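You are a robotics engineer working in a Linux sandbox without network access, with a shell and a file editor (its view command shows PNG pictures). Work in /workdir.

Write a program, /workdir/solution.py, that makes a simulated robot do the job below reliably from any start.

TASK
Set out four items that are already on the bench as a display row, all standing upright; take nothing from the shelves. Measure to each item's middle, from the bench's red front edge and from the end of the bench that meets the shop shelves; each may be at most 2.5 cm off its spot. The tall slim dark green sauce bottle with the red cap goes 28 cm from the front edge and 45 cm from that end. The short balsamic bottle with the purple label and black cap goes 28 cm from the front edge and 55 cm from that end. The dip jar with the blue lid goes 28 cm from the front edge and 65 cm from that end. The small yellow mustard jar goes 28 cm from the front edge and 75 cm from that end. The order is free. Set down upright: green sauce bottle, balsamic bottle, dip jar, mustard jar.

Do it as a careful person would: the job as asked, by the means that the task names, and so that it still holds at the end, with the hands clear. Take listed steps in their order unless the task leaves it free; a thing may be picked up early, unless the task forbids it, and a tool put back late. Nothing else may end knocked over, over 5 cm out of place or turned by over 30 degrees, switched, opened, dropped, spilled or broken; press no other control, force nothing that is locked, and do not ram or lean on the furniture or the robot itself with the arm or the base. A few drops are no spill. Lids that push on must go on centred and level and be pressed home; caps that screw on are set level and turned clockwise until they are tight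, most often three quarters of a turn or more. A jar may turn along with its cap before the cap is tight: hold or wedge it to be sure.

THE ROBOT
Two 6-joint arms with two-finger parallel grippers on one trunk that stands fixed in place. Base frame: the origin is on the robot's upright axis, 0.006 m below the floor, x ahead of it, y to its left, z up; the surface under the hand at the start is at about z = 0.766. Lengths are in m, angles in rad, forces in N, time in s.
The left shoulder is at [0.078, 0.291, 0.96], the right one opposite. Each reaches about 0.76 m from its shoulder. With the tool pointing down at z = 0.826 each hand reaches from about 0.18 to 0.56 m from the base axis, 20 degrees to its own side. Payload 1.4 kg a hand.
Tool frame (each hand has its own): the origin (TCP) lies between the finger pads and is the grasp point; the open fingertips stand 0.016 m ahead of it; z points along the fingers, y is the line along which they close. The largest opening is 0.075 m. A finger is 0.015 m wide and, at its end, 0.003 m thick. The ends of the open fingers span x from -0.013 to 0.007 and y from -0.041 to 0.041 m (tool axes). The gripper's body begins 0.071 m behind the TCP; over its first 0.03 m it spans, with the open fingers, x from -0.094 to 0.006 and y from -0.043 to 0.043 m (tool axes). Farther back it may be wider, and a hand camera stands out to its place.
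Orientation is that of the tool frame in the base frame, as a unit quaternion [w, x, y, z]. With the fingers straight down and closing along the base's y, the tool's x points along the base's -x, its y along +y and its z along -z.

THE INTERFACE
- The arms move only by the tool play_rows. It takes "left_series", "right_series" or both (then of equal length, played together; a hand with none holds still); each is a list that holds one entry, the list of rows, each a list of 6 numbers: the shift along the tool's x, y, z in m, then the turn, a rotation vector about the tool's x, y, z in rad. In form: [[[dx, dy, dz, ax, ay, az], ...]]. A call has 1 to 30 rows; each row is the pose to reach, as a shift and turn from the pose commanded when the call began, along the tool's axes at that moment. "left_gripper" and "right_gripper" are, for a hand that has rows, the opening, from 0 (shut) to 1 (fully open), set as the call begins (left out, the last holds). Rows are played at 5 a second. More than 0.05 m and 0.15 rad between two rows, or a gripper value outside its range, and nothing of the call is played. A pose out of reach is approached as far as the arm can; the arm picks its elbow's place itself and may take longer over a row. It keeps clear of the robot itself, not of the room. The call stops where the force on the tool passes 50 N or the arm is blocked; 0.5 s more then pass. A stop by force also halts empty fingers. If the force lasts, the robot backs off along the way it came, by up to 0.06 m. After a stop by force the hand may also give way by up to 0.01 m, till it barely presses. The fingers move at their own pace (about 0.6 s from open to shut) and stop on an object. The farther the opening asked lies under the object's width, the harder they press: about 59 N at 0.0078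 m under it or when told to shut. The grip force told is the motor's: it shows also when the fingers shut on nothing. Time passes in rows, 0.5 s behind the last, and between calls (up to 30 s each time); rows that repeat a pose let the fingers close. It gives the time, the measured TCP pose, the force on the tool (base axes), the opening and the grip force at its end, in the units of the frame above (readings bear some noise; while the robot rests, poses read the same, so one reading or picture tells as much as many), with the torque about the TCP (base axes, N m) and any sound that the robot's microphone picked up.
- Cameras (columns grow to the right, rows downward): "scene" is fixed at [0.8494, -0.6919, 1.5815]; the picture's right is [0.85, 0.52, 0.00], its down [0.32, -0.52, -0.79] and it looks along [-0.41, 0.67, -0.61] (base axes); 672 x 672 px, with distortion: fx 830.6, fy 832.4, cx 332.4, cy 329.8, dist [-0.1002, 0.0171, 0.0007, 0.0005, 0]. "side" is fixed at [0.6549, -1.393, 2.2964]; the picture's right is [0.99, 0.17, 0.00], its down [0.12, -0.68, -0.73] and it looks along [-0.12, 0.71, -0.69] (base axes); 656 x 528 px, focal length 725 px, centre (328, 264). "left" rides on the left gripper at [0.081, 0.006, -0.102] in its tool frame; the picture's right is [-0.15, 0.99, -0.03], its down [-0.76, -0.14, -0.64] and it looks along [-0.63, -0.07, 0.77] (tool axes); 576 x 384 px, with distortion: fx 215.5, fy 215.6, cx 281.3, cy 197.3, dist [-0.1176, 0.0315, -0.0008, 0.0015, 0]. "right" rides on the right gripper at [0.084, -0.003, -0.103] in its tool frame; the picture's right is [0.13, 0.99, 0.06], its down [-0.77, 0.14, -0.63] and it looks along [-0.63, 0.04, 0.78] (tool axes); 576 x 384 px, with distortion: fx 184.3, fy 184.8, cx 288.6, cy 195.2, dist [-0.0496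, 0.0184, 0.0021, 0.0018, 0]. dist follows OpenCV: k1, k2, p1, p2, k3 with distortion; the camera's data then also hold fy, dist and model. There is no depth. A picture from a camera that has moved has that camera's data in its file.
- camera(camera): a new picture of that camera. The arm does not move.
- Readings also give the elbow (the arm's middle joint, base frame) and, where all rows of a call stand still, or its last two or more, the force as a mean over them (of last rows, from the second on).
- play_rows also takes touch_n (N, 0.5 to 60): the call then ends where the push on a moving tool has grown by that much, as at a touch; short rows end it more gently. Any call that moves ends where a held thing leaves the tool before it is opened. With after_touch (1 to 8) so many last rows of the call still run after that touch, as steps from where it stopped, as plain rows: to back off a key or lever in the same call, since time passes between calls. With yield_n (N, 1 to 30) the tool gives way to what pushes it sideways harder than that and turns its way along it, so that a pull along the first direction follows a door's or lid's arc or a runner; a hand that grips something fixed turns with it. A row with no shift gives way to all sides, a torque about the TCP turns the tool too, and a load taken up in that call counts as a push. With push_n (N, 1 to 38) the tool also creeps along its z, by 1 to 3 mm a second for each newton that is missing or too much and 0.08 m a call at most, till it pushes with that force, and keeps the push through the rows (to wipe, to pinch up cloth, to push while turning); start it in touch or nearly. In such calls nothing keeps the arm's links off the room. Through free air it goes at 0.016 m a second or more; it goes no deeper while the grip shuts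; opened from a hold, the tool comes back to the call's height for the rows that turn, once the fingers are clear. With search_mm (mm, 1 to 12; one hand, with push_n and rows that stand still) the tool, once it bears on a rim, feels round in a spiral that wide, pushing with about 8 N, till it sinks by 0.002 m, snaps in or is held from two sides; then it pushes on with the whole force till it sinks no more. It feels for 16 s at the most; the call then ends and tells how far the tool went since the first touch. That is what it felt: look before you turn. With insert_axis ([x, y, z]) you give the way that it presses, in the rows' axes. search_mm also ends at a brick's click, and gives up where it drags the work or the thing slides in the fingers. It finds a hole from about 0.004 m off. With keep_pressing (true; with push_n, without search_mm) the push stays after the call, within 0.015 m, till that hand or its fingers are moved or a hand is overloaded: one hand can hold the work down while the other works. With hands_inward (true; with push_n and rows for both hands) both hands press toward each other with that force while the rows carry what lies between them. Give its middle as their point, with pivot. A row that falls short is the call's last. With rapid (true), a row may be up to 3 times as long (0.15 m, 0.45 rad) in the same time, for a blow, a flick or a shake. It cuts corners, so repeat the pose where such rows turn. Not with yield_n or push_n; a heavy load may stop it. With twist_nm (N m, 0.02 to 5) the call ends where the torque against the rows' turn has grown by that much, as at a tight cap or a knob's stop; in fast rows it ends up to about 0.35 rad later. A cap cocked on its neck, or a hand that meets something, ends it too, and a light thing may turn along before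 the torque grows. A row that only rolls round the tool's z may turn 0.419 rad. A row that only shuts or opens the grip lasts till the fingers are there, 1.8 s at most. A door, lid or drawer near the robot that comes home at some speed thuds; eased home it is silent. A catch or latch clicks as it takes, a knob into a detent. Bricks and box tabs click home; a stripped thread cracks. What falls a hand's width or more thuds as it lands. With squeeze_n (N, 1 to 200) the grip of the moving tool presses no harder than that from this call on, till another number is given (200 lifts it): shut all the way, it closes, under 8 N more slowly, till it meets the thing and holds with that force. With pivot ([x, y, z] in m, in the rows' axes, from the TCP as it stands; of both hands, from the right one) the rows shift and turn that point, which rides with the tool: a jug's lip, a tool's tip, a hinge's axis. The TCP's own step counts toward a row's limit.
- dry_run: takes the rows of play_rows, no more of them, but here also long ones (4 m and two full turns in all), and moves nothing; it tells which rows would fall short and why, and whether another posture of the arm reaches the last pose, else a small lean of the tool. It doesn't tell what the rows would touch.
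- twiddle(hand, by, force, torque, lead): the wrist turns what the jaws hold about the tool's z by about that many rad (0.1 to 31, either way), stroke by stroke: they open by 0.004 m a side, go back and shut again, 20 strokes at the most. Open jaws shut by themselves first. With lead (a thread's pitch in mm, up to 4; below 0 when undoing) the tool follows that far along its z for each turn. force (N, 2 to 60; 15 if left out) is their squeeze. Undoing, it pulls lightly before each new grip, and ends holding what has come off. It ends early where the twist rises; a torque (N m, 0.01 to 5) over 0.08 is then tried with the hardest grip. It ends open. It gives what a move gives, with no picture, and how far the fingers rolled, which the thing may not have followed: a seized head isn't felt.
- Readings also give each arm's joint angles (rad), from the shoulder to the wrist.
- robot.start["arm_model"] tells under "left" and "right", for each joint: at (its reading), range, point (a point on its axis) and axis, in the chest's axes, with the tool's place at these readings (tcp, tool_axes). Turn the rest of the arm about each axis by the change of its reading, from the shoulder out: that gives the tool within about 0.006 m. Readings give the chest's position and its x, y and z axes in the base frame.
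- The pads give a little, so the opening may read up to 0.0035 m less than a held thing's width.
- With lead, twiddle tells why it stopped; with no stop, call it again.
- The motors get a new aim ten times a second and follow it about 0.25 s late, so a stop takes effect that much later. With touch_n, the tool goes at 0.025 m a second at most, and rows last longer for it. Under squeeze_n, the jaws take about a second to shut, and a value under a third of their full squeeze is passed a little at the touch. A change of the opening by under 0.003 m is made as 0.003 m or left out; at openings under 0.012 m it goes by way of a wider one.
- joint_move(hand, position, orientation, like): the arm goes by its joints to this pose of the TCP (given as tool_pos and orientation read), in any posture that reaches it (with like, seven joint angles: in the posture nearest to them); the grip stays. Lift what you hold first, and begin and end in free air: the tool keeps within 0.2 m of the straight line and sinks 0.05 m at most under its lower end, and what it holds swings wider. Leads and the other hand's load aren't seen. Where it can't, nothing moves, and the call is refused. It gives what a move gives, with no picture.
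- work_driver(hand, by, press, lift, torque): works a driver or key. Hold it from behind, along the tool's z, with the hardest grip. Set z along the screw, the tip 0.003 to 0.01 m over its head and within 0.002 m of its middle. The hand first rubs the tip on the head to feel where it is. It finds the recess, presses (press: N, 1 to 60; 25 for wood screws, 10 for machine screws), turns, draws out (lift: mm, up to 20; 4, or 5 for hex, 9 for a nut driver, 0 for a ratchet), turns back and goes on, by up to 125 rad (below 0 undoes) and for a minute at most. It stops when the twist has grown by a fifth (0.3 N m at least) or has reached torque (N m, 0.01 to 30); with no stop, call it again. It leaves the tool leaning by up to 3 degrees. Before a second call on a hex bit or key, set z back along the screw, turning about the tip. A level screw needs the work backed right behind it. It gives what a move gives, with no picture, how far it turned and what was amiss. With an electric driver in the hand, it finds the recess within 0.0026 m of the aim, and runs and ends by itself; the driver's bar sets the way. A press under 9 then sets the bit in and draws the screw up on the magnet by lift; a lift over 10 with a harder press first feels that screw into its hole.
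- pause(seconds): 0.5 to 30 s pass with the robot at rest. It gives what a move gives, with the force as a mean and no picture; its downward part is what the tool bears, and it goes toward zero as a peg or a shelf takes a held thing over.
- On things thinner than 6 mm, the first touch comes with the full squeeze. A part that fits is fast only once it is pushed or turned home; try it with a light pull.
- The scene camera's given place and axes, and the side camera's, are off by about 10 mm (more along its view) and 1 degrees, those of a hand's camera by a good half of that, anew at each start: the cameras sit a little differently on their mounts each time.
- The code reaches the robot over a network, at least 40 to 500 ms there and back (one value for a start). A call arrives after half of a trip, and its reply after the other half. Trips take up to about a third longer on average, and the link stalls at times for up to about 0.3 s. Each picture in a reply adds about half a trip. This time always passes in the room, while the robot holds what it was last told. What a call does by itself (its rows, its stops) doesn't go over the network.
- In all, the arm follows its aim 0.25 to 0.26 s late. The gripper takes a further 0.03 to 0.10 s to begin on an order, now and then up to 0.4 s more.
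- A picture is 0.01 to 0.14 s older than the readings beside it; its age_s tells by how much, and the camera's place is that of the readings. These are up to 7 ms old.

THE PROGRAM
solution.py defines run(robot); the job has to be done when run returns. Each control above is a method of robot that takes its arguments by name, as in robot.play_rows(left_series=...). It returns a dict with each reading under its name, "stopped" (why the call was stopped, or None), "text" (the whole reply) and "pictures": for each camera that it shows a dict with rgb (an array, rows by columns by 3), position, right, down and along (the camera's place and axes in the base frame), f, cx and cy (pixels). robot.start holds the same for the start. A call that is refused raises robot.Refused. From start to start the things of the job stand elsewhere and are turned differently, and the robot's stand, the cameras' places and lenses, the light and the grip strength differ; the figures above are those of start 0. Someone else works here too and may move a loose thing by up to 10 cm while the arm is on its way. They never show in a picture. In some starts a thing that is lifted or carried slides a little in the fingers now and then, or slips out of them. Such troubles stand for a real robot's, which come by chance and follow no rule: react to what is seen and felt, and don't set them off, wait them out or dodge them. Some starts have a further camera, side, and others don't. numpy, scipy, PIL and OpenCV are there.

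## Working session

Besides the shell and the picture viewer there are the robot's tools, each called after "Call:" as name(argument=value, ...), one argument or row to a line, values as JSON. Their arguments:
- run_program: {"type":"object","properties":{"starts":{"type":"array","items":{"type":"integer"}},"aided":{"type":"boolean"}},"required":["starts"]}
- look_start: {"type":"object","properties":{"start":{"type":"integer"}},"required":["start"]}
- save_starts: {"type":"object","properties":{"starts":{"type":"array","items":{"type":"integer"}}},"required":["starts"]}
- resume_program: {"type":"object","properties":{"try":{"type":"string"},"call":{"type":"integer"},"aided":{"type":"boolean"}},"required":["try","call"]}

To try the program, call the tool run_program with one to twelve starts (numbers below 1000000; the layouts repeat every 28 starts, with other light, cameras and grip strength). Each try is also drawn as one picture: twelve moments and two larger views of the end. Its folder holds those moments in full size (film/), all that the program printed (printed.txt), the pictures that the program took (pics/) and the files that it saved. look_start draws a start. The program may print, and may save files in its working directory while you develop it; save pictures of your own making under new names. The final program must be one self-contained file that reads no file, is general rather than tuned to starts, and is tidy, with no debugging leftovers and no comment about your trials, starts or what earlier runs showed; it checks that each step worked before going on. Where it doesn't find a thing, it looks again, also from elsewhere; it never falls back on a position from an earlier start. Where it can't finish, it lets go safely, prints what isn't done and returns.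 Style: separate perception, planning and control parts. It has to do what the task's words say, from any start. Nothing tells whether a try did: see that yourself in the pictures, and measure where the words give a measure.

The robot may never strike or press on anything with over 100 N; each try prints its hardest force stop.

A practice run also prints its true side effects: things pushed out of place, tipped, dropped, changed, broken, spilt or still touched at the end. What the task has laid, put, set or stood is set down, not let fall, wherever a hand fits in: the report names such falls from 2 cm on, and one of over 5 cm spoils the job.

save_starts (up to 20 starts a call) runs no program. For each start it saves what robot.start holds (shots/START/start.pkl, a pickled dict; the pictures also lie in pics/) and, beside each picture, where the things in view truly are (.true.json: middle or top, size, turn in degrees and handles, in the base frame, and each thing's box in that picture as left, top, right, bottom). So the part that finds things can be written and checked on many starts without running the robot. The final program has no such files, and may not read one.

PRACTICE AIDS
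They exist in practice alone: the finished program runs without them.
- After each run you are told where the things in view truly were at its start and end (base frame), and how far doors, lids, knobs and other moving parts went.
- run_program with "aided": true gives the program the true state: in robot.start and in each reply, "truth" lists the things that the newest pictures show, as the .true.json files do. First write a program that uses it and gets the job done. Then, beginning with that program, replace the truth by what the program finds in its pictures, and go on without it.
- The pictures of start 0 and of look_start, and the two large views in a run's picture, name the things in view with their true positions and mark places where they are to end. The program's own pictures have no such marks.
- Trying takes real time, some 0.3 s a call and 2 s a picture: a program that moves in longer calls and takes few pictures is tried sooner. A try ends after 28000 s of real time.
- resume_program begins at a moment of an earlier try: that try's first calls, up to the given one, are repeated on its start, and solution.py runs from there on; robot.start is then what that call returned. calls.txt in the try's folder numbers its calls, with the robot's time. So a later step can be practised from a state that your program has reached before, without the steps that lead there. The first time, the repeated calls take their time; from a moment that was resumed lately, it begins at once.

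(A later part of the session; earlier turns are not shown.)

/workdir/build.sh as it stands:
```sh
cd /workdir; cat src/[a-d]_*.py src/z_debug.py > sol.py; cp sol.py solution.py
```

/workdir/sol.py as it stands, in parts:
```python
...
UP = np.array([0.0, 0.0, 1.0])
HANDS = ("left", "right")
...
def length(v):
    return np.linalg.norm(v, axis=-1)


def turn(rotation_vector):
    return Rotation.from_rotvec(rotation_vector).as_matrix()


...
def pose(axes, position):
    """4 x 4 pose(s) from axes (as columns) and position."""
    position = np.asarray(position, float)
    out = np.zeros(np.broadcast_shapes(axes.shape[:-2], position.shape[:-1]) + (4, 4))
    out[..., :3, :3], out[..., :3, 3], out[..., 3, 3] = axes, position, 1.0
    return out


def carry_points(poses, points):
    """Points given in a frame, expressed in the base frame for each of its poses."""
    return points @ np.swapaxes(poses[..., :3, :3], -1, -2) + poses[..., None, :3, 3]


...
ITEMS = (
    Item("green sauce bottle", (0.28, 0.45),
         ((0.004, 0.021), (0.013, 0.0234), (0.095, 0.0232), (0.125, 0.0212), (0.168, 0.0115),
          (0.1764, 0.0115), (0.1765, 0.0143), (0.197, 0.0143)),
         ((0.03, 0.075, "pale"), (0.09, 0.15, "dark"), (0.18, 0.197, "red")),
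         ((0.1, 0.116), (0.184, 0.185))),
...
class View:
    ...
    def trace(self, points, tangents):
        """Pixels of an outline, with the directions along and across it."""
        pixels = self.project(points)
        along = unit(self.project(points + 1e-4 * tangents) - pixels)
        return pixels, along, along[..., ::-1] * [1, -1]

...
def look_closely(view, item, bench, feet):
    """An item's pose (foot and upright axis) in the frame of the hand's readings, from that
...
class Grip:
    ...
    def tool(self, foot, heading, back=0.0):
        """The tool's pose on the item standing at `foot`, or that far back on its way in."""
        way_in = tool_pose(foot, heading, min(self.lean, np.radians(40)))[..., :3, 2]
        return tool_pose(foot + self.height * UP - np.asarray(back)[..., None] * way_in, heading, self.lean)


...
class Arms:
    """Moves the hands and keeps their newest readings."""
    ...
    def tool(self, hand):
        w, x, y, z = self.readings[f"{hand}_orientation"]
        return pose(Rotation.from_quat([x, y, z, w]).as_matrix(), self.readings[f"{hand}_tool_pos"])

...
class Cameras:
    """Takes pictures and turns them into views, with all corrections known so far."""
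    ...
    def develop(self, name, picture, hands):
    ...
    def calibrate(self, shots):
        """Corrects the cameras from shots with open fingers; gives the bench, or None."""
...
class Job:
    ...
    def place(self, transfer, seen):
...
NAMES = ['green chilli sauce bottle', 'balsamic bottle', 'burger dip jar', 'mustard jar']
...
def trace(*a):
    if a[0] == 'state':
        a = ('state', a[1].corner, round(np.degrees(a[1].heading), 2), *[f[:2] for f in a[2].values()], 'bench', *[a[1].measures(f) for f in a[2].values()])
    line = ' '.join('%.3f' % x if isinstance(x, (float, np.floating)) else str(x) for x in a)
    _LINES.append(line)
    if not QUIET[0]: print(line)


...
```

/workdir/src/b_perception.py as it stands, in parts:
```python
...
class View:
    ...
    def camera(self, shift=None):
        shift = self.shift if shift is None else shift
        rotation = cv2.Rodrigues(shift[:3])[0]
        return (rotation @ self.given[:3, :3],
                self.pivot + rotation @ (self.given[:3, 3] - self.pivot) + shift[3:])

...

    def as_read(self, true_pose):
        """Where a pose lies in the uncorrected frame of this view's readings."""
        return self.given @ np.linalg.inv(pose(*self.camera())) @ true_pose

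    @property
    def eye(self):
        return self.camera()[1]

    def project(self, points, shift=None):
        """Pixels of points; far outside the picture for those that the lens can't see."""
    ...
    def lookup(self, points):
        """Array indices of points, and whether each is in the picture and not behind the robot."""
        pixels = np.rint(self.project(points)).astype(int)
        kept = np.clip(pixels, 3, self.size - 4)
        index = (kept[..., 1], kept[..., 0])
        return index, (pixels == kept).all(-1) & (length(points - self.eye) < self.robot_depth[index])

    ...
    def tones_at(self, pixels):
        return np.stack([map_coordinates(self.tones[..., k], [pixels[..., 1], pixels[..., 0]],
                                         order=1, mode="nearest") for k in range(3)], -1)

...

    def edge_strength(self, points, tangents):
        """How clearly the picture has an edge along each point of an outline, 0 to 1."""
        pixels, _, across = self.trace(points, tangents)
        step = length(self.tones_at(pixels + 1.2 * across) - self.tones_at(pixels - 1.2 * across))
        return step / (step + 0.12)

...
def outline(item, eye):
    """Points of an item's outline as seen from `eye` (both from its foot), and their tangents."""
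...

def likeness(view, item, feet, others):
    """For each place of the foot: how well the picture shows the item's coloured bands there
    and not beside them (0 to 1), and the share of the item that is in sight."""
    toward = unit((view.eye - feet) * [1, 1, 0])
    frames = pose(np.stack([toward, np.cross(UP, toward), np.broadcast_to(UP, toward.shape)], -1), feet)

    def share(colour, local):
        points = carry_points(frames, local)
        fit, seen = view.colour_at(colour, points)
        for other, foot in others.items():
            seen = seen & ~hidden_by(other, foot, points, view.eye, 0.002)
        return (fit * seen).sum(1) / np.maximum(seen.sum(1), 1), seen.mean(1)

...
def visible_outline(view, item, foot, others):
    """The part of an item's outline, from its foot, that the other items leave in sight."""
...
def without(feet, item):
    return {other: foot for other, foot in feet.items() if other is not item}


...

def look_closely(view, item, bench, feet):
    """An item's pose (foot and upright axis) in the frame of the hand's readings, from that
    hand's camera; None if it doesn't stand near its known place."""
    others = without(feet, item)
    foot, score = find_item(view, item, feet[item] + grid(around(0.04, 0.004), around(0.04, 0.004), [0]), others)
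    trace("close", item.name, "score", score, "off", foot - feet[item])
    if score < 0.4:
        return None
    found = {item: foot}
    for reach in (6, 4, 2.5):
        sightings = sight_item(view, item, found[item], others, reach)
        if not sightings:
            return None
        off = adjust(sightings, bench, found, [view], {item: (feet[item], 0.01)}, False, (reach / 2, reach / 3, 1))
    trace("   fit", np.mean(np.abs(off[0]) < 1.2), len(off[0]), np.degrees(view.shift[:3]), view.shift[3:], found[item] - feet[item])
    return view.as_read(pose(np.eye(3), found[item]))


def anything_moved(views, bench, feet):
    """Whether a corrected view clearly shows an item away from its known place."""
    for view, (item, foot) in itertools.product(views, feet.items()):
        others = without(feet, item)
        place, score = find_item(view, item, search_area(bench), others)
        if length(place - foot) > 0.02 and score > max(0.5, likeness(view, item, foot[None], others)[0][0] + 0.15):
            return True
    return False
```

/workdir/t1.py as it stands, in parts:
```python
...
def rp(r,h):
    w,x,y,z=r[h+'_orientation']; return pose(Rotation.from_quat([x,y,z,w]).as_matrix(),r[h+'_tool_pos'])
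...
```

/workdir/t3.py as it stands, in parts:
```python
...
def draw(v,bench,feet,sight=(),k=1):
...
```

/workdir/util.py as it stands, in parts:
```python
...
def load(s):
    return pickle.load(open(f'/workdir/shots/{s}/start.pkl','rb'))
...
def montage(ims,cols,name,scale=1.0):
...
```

```bash
cd /workdir && sh build.sh && cat > rep.py <<'EOF'
from t3 import *
import sol
class Fake:
    Refused=Exception
    def __init__(s,start): s.start=start
def loadlog(run):
    L=pickle.load(open(f'/workdir/runs/{run}/log.pkl','rb'))
    return L
def pic(e):
    c=e[1]['camera']; p=dict(e[2]['pictures'][c]); p['rgb']=cv2.imdecode(p['jpg'],1); return c,p
def shot(L,n):
    k=n
    while L[k][0]=='camera': k-=1
    r=L[k][2]; c,p=pic(L[n])
    return c,p,{h:(rp(r,h),r[h+'_gripper_width']) for h in HANDS}
def truth_at(L,n):
    T={}
    for e in L[:n+1]:
        for t in e[2].get('truth',[]): T[t['name']]=t
    return T
def setup(L):
    rb=Fake(L[0][2]); arms=Arms(rb); cams=Cameras(rb,arms)
    ns=[n for n,e in enumerate(L) if e[0]=='camera'][:4+len(cams.fixed)]
    bench,feet=cams.calibrate([shot(L,n) for n in ns])
    return cams,bench,feet
EOF
cat > t6.py <<'EOF'
from rep import *
L=loadlog('005_start5'); cams,bench,feet=setup(L); print(cams.mount_errors)
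import re
lines=open('runs/005_start5/trace.txt').read().split('\n')
ns=[int(lines[i-1].split()[0][1:]) for i,l in enumerate(lines) if l.startswith('close')]
print(ns)
ims=[]
for n in [ns[k] for k in (0,1,2,3,4,5,14,15)]:
    T=truth_at(L,n); ft={it:np.array([*T[a]['centre'][:2],bench.corner[2]])+[.002,0,0] for it,a in zip(ITEMS,NAMES)}
    s=shot(L,n); v=cams.develop(*s); tool=s[2][s[0]][0]
    it=min(ft,key=lambda i: length((ft[i]-tool[:3,3]-0.05*tool[:3,2])[:2]))
    look_closely(v,it,bench,ft)
    ims.append(draw(v,bench,ft,k=2)[::-1,::-1][:, 176:976])
montage(ims,4,'pics/a.png',0.6)
EOF
python t6.py
```

```text
{'left': array([-0.001, -0.003,  0.011]), 'right': array([ 0.   , -0.008,  0.003])}
[15, 17, 50, 52, 81, 83, 96, 98, 111, 113, 126, 128, 158, 160, 189, 191, 204, 206, 238, 240, 253, 255, 285, 287, 317, 319, 351, 353, 366, 368, 381, 383]
close green sauce bottle score 0.750 off [0.011 0.034 0.   ]
   fit 0.629 62 [ 0.032 -1.619  0.086] [-0.002 -0.004  0.   ] [ 0.007  0.016 -0.   ]
close green sauce bottle score 0.791 off [-0.001 -0.002  0.   ]
   fit 0.878 82 [ 0.99   0.168 -0.022] [-0.    -0.001 -0.005] [0.    0.003 0.   ]
close mustard jar score 0.779 off [ 0.008 -0.012  0.   ]
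   fit 0.727 77 [2.269 1.531 0.217] [-0.     0.001  0.   ] [ 0.002 -0.005 -0.   ]
close mustard jar score 0.694 off [ 0.006 -0.016  0.   ]
   fit 0.716 81 [-0.984 -1.308  0.29 ] [-0.001  0.003 -0.002] [ 0.005 -0.012  0.   ]
close balsamic bottle score 0.636 off [0.005 0.011 0.   ]
   fit 0.875 88 [-3.331  2.66  -0.084] [ 0.001  0.001 -0.003] [-0.004 -0.003  0.   ]
close balsamic bottle score 0.375 off [-0.001  0.001  0.   ]
close mustard jar score 0.821 off [ 0.009 -0.015  0.   ]
   fit 0.785 79 [1.836 1.962 0.33 ] [-0.     0.001 -0.   ] [ 0.    -0.005  0.   ]
close mustard jar score 0.508 off [ 0.024 -0.042  0.   ]
   fit 0.797 79 [-0.447 -0.262  1.157] [-0.005  0.008 -0.001] [ 0.019 -0.031  0.   ]
```

View /workdir/pics/a.png

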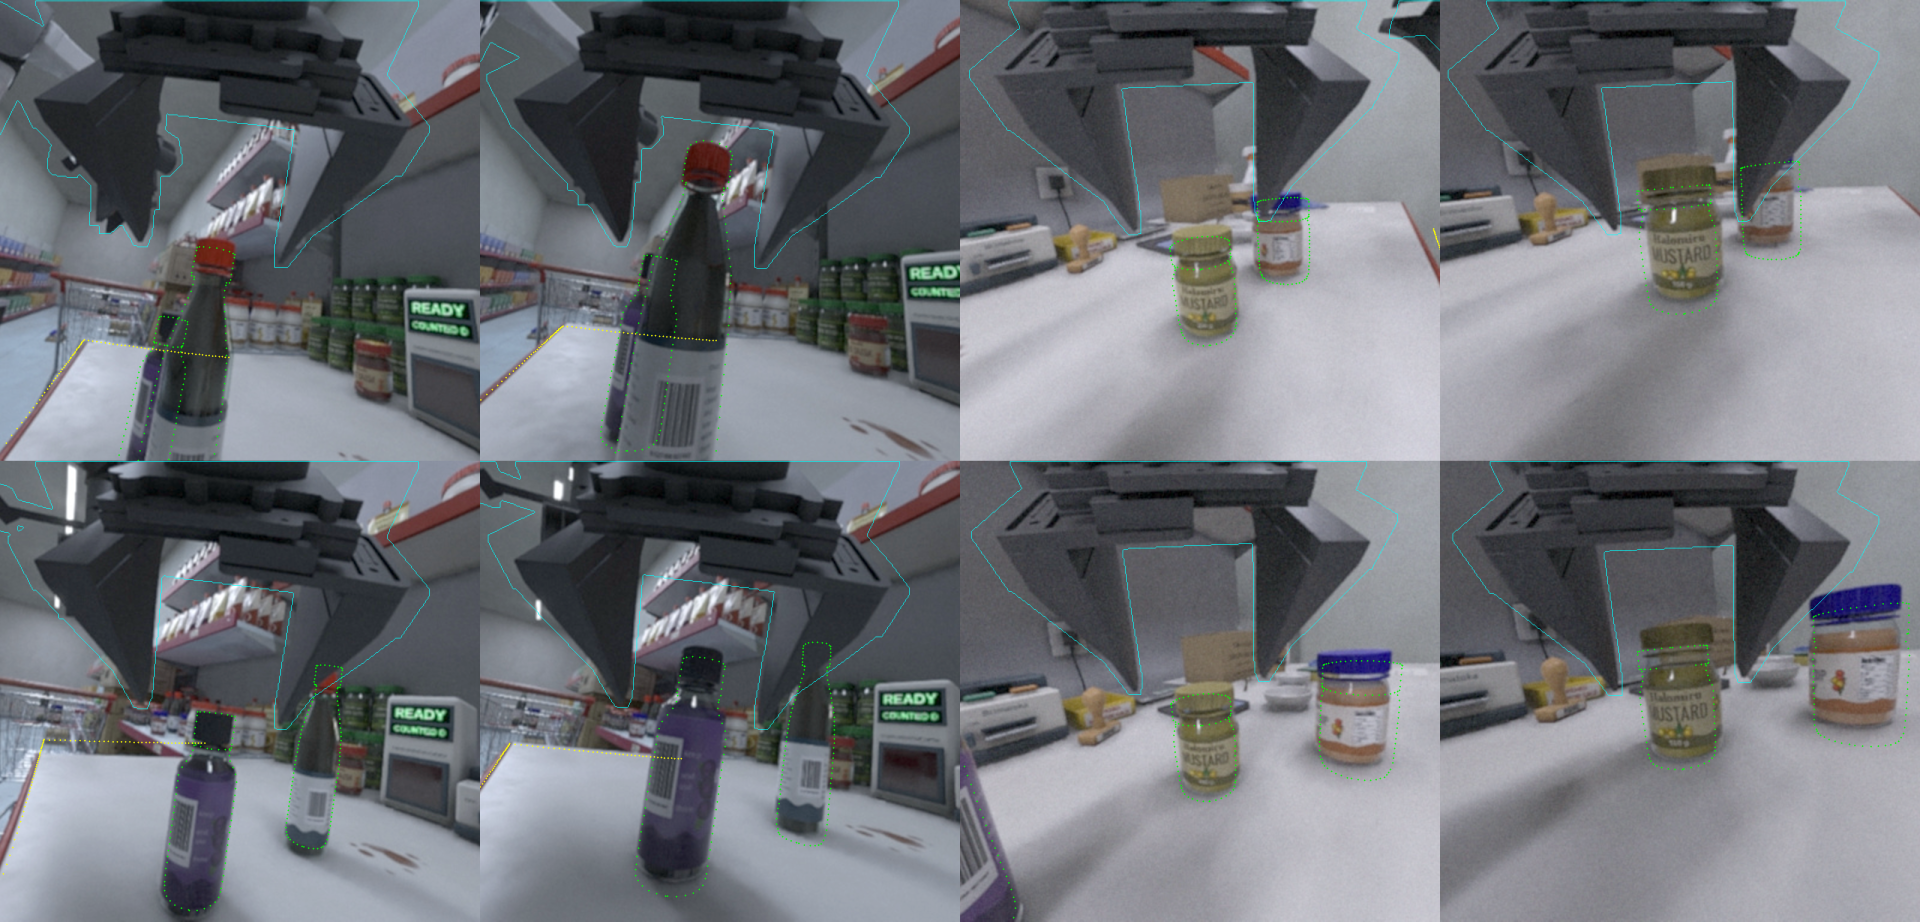

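```bash
cd /workdir && python - <<'EOF'
from rep import *
L=loadlog('005_start5')
for t in L[52][2]['truth']: print(t)
EOF
```

```text
{'name': 'green chilli sauce bottle', 'centre': [0.544, 0.204, 0.864], 'size': [0.047, 0.047, 0.194], 'yaw': 106.0, 'tilt': 0, 'foot_top_z': [0.767, 0.961]}
{'name': 'stocking bench', 'top': [0.807, -0.136, 0.767], 'size': [1.56, 0.51], 'yaw': -89.0}
{'name': 'balsamic bottle', 'centre': [0.398, 0.189, 0.834], 'size': [0.044, 0.044, 0.133], 'yaw': 74.0, 'tilt': 0, 'foot_top_z': [0.767, 0.9]}
{'name': 'burger dip jar', 'centre': [0.459, -0.18, 0.817], 'size': [0.064, 0.064, 0.1], 'yaw': 109.0, 'tilt': 0, 'foot_top_z': [0.767, 0.867]}
{'name': 'mustard jar', 'centre': [0.464, -0.038, 0.809], 'size': [0.054, 0.054, 0.083], 'yaw': -148.0, 'tilt': 0, 'foot_top_z': [0.767, 0.85]}
{'name': 'mustard lid', 'centre': [0.464, -0.038, 0.847], 'size': [0.05, 0.05, 0.013], 'yaw': -148.0, 'tilt': 0, 'foot_top_z': [0.841, 0.854]}
{'name': 'burger dip lid', 'centre': [0.459, -0.18, 0.862], 'size': [0.062, 0.062, 0.018], 'yaw': 109.0, 'tilt': 0, 'foot_top_z': [0.853, 0.871]}
{'name': 'balsamic cap', 'centre': [0.398, 0.189, 0.893], 'size': [0.029, 0.029, 0.022], 'yaw': 74.0, 'tilt': 0, 'foot_top_z': [0.882, 0.904]}
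{'name': 'green chilli sauce cap', 'centre': [0.544, 0.204, 0.955], 'size': [0.029, 0.029, 0.019], 'yaw': 106.0, 'tilt': 0, 'foot_top_z': [0.946, 0.965]}
{'name': 'rubber stamp', 'centre': [0.749, -0.042, 0.806], 'size': [0.062, 0.032, 0.078], 'yaw': -63.0, 'tilt': 0, 'foot_top_z': [0.767, 0.845], 'handles': [[0.749, -0.042, 0.828]]}
{'name': 'ink pad', 'centre': [0.707, -0.213, 0.775], 'size': [0.11, 0.144, 0.016], 'yaw': -96.0, 'tilt': 0, 'foot_top_z': [0.767, 0.783]}
{'name': 'tasting dish', 'centre': [0.578, -0.301, 0.782], 'size': [0.085, 0.083, 0.03], 'yaw': -50.0, 'tilt': 0, 'foot_top_z': [0.767, 0.797]}
{'name': 'power switch', 'centre': [0.785, 0.099, 0.807], 'handles': [[0.784, 0.099, 0.807]], 'moves': 'slides', 'axis': [0.02, -1.0, 0.0], 'now': 0.01, 'shut_open': [0.0, 0.01]}
{'name': 'clear key', 'centre': [0.822, 0.03, 0.851], 'handles': [[0.822, 0.03, 0.854]], 'moves': 'slides', 'axis': [0.0, 0.0, -1.0], 'now': -0.0, 'shut_open': [0.0, 0.003]}
{'name': 'print key', 'centre': [0.821, 0.08, 0.851], 'handles': [[0.821, 0.08, 0.854]], 'moves': 'slides', 'axis': [0.0, 0.0, -1.0], 'now': -0.0, 'shut_open': [0.0, 0.003]}
{'name': 'top drawer', 'centre': [0.609, 0.355, 0.663], 'handles': [[0.281, 0.348, 0.678]], 'moves': 'slides', 'axis': [-1.0, -0.02, 0.0], 'now': 0.0, 'shut_open': [0.0, 0.645]}
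```

```bash
cd /workdir && python - <<'EOF'
p='src/b_perception.py'; s=open(p).read()
s=s.replace('''def likeness(view, item, feet, others):''','''def likeness(view, item, feet, others, tilts=np.eye(3)):''')
s=s.replace('''    frames = pose(np.stack([toward, np.cross(UP, toward), np.broadcast_to(UP, toward.shape)], -1), feet)''','''    frames = pose(tilts @ np.stack([toward, np.cross(UP, toward), np.broadcast_to(UP, toward.shape)], -1), feet)''')
a=s.index('def look_closely'); b=s.index('def anything_moved')
s=s[:a]+'''def look_closely(view, item, feet):
    """An item's pose (foot and upright axis) in the frame of the hand's readings, from that
    hand's camera; None if it doesn't stand near its known place. Ever narrower swarms of
    guesses, each two tilts and three shifts, close in on the best match."""
    others, middle = without(feet, item), item.height / 2 * UP
    spread = np.array([0.05, 0.05, 0.013, 0.013, 0.012])
    mean, covariance = np.zeros(5), np.diag(spread ** 2)
    random = np.random.default_rng(0)
    for count, width in zip((4000, 1500, *[600] * 6), (4, 3, 2.5, 2, 1.5, 1.2, 1, 1)):
        guesses = random.multivariate_normal(mean, covariance, count)
        tilts = turn(guesses[:, :3] * [1, 1, 0])
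        poses = pose(tilts, feet[item] + middle + guesses[:, 2:] - tilts @ middle)
        points, tangents = visible_outline(view, item, feet[item] + mean[2:], others)
        if len(points) < 20:
            return None
        points = carry_points(poses, points)
        edges = np.where(view.lookup(points)[1], view.edge_strength(points, tangents, width), 0.4).mean(1)
        colours, _ = likeness(view, item, poses[:, :3, 3], others, tilts)
        scores = np.log(colours) + 4 * np.log(edges) - 0.02 * np.sum((guesses / spread) ** 2, 1)
        best = np.argsort(-scores)[:50]
        mean, covariance = guesses[best].mean(0), 1.5 * np.cov(guesses[best].T)
    trace("close", item.name, "colours", colours[best[0]], "edges", edges[best[0]], np.degrees(mean[:2]), 1000 * mean[2:])
    return poses[best[0]] if colours[best[0]] > 0.25 else None


'''+s[b:]
s=s.replace('''    def edge_strength(self, points, tangents):
        """How clearly the picture has an edge along each point of an outline, 0 to 1."""
        pixels, _, across = self.trace(points, tangents)
        step = length(self.tones_at(pixels + 1.2 * across) - self.tones_at(pixels - 1.2 * across))''','''    def edge_strength(self, points, tangents, width=1.2):
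        """How clearly the picture has an edge within `width` pixels of each point of an outline, 0 to 1."""
        pixels, _, across = self.trace(points, tangents)
        step = length(self.tones_at(pixels + width * across) - self.tones_at(pixels - width * across))''')
s=s.replace('''    def as_read(self, true_pose):
        """Where a pose lies in the uncorrected frame of this view's readings."""
        return self.given @ np.linalg.inv(pose(*self.camera())) @ true_pose

''','')
open(p,'w').write(s)
EOF
sh build.sh; cat > t6.py <<'EOF'
from rep import *
ims=[]
for run in sys.argv[1:]:
  L=loadlog(run); cams,bench,feet=setup(L); print(cams.mount_errors)
  lines=open(f'runs/{run}/trace.txt').read().split('\n')
  ns=[int(lines[i-1].split()[0][1:]) for i,l in enumerate(lines) if l.startswith('close') and lines[i-1][0]=='#']
  for k,n in enumerate(ns):
    T=truth_at(L,n); ft={it:np.array([*T[a]['centre'][:2],bench.corner[2]])+[.002,0,0] for it,a in zip(ITEMS,NAMES)}
    s=shot(L,n); v=cams.develop(*s); tool=s[2][s[0]][0]
    it=min(ft,key=lambda i: length((ft[i]-tool[:3,3]-0.05*tool[:3,2])[:2]))
    t=time.time(); print(n,s[0],end=' '); P=look_closely(v,it,ft)
    if P is None or k not in (0,1,2,3,4,5,14,15,16,17): continue
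    im=draw(v,None,{},k=2)
    U=v.project(carry_points(P,outline(it,(v.eye-P[:3,3])@P[:3,:3])[0]))
    for u in U: cv2.circle(im,tuple(np.rint((u+.5)*2-.5).astype(int)),1,(0,255,0),-1)
    c=int(np.clip(np.median(U[:,0])*2,150,1000))
    ims.append(im[:600,c-150:c+150][::-1,::-1])
print(time.time()-t)
montage(ims,10,'pics/a.png',0.66)
EOF
python t6.py 005_start5 005_start0
```

```text
{'left': array([-0.001, -0.003,  0.011]), 'right': array([ 0.   , -0.008,  0.003])}
15 right close green sauce bottle colours 0.899 edges 0.498 [2.168 0.436] [ 4.393 20.883  9.534]
17 right close green sauce bottle colours 0.834 edges 0.522 [-1.093 -0.156] [0.309 1.929 4.544]
50 left close mustard jar colours 0.957 edges 0.547 [-1.097 -1.379] [ 3.921 -9.762 12.093]
52 left close mustard jar colours 0.836 edges 0.546 [-0.626 -0.353] [  1.337 -10.66   13.159]
81 right close balsamic bottle colours 0.712 edges 0.644 [ 2.348 -2.029] [0.137 2.055 6.736]
83 right close balsamic bottle colours 0.487 edges 0.586 [-1.119  0.126] [1.831 6.664 9.345]
96 right close balsamic bottle colours 0.727 edges 0.639 [ 2.251 -1.554] [0.512 2.3   6.296]
98 right close balsamic bottle colours 0.503 edges 0.581 [-0.884  0.107] [2.19  7.032 9.384]
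111 right close balsamic bottle colours 0.672 edges 0.635 [-3.51   1.643] [3.555 8.262 7.751]
113 right close balsamic bottle colours 0.494 edges 0.587 [-0.405  0.284] [1.771 6.781 9.308]
126 left close mustard jar colours 0.825 edges 0.503 [-2.055 -1.973] [ 2.278 -8.312  4.882]
128 left close mustard jar colours 0.722 edges 0.532 [ 0.398 -0.514] [  0.025 -11.29   13.7  ]
158 right close balsamic bottle colours 0.688 edges 0.639 [-1.33   0.247] [3.391 4.537 8.059]
160 right close balsamic bottle colours 0.507 edges 0.588 [-1.153  0.508] [4.314 5.9   9.512]
189 left close mustard jar colours 0.816 edges 0.509 [-2.099 -2.953] [ 2.774 -9.371  4.177]
191 left close mustard jar colours 0.723 edges 0.550 [-0.706 -0.357] [  0.906 -11.262  14.734]
204 left close mustard jar colours 0.827 edges 0.520 [-2.085 -2.437] [ 2.98  -9.208  4.42 ]
206 left close mustard jar colours 0.707 edges 0.541 [0.708 0.793] [  1.231 -12.033  14.374]
238 left close mustard jar colours 0.904 edges 0.541 [-2.072 -1.972] [ 2.988 -9.736 14.001]
240 left close mustard jar colours 0.716 edges 0.537 [-0.144  0.866] [  0.895 -12.352  14.453]
253 left close mustard jar colours 0.889 edges 0.539 [-1.562 -2.052] [ 2.623 -9.603 14.675]
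255 left close mustard jar colours 0.725 edges 0.553 [0.75  0.577] [  1.471 -12.079  13.975]
285 left close mustard jar colours 0.911 edges 0.558 [-1.434 -2.387] [ 3.347 -9.65  13.959]
287 left close mustard jar colours 0.762 edges 0.553 [0.269 0.402] [  1.017 -11.956  13.667]
317 left close mustard jar colours 0.912 edges 0.552 [-2.113 -1.838] [ 3.022 -8.997 14.369]
319 left close mustard jar colours 0.733 edges 0.551 [0.55  1.031] [  1.525 -12.105  13.283]
351 left close mustard jar colours 0.899 edges 0.534 [-1.195 -1.419] [ 3.61  -9.804 10.162]
353 left close mustard jar colours 0.747 edges 0.543 [-0.162 -0.504] [  0.933 -11.667  14.836]
366 left close mustard jar colours 0.833 edges 0.523 [2.389 2.939] [  6.854 -13.128   5.849]
368 left close mustard jar colours 0.736 edges 0.548 [-1.041 -1.195] [  0.371 -11.344  14.942]
381 left close mustard jar colours 0.895 edges 0.552 [-1.275 -1.67 ] [ 2.667 -9.017 13.884]
383 left close mustard jar colours 0.725 edges 0.523 [-0.328 -0.84 ] [  0.019 -11.349  13.569]
{'left': array([ 0.01 ,  0.005, -0.007]), 'right': array([ 0.004, -0.004,  0.001])}
15 right close dip jar colours 0.795 edges 0.661 [ 1.061 -0.16 ] [-2.915  0.965  0.335]
17 right close dip jar colours 0.724 edges 0.637 [ 0.991 -0.406] [-3.183  0.725  0.782]
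45 left close balsamic bottle colours 0.825 edges 0.661 [2.435 1.415] [ 2.011  3.979 -1.95 ]
47 left close balsamic bottle colours 0.691 edges 0.643 [ 0.132 -4.342] [-3.436  3.286  2.88 ]
75 left close green sauce bottle colours 0.865 edges 0.480 [ 0.479 -0.322] [1.629 2.819 2.925]
77 left close green sauce bottle colours 0.711 edges 0.474 [-0.509 -1.88 ] [ 3.214 -3.56   5.392]
108 right close mustard jar colours 0.764 edges 0.548 [ 0.295 -2.196] [-4.14   0.813  2.439]
110 right close mustard jar colours 0.771 edges 0.544 [-0.341 -0.091] [0.205 2.84  1.289]
140 right close balsamic bottle colours 0.763 edges 0.686 [ 0.326 -0.298] [-0.557 -0.351  2.04 ]
142 right close balsamic bottle colours 0.712 edges 0.623 [-0.34   0.418] [ 3.132  0.499 -0.505]
172 right close balsamic bottle colours 0.736 edges 0.698 [-0.048  0.901] [0.064 3.462 0.944]
174 right close balsamic bottle colours 0.654 edges 0.660 [0.155 0.454] [ 1.058  3.861 -0.354]
203 right close balsamic bottle colours 0.593 edges 0.677 [ 1.806 -0.256] [-2.057  1.107  3.856]
205 right close balsamic bottle colours 0.546 edges 0.642 [-0.101  0.65 ] [ 1.254  6.605 -0.673]
232 right close balsamic bottle colours 0.660 edges 0.648 [ 2.314 -0.44 ] [-2.851 -0.958  5.477]
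234 right close balsamic bottle colours 0.607 edges 0.608 [ 3.045 -1.374] [-2.776 -1.404  4.093]
265 right close balsamic bottle colours 0.658 edges 0.672 [ 2.62  -0.323] [-1.624 -0.077  6.407]
267 right close balsamic bottle colours 0.636 edges 0.646 [0.762 0.217] [-0.928  2.975  5.047]
296 right close balsamic bottle colours 0.642 edges 0.669 [0.555 0.666] [-0.599  3.787  1.692]
298 right close balsamic bottle colours 0.584 edges 0.640 [-0.409  0.742] [ 1.19   5.122 -0.187]
328 right close balsamic bottle colours 0.585 edges 0.668 [0.408 0.867] [0.256 4.814 1.293]
330 right close balsamic bottle colours 0.538 edges 0.632 [0.492 0.816] [ 1.642  5.494 -0.56 ]
360 right close balsamic bottle colours 0.544 edges 0.672 [ 1.194 -0.119] [-2.085  2.283  2.898]
362 right close balsamic bottle colours 0.518 edges 0.632 [-0.319  0.716] [ 0.31   4.875 -0.196]
393 right close balsamic bottle colours 0.676 edges 0.659 [ 1.845 -0.53 ] [-3.339  0.8    4.638]
395 right close balsamic bottle colours 0.624 edges 0.633 [-0.176  0.772] [ 1.321  6.063 -0.197]
426 right close balsamic bottle colours 0.733 edges 0.672 [ 1.828 -0.453] [-2.671  1.499  3.864]
428 right close balsamic bottle colours 0.622 edges 0.626 [-0.018  0.75 ] [ 1.69   6.316 -0.673]
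458 right close balsamic bottle colours 0.832 edges 0.689 [ 0.774 -0.007] [-1.7    2.343  2.219]
460 right close balsamic bottle colours 0.748 edges 0.636 [0.655 0.299] [-0.127  3.261 -0.093]
489 right close balsamic bottle colours 0.781 edges 0.676 [0.666 0.729] [-0.878  3.452  2.129]
491 right close balsamic bottle colours 0.721 edges 0.648 [0.566 0.463] [0.215 3.216 0.39 ]
0.538985013961792
```

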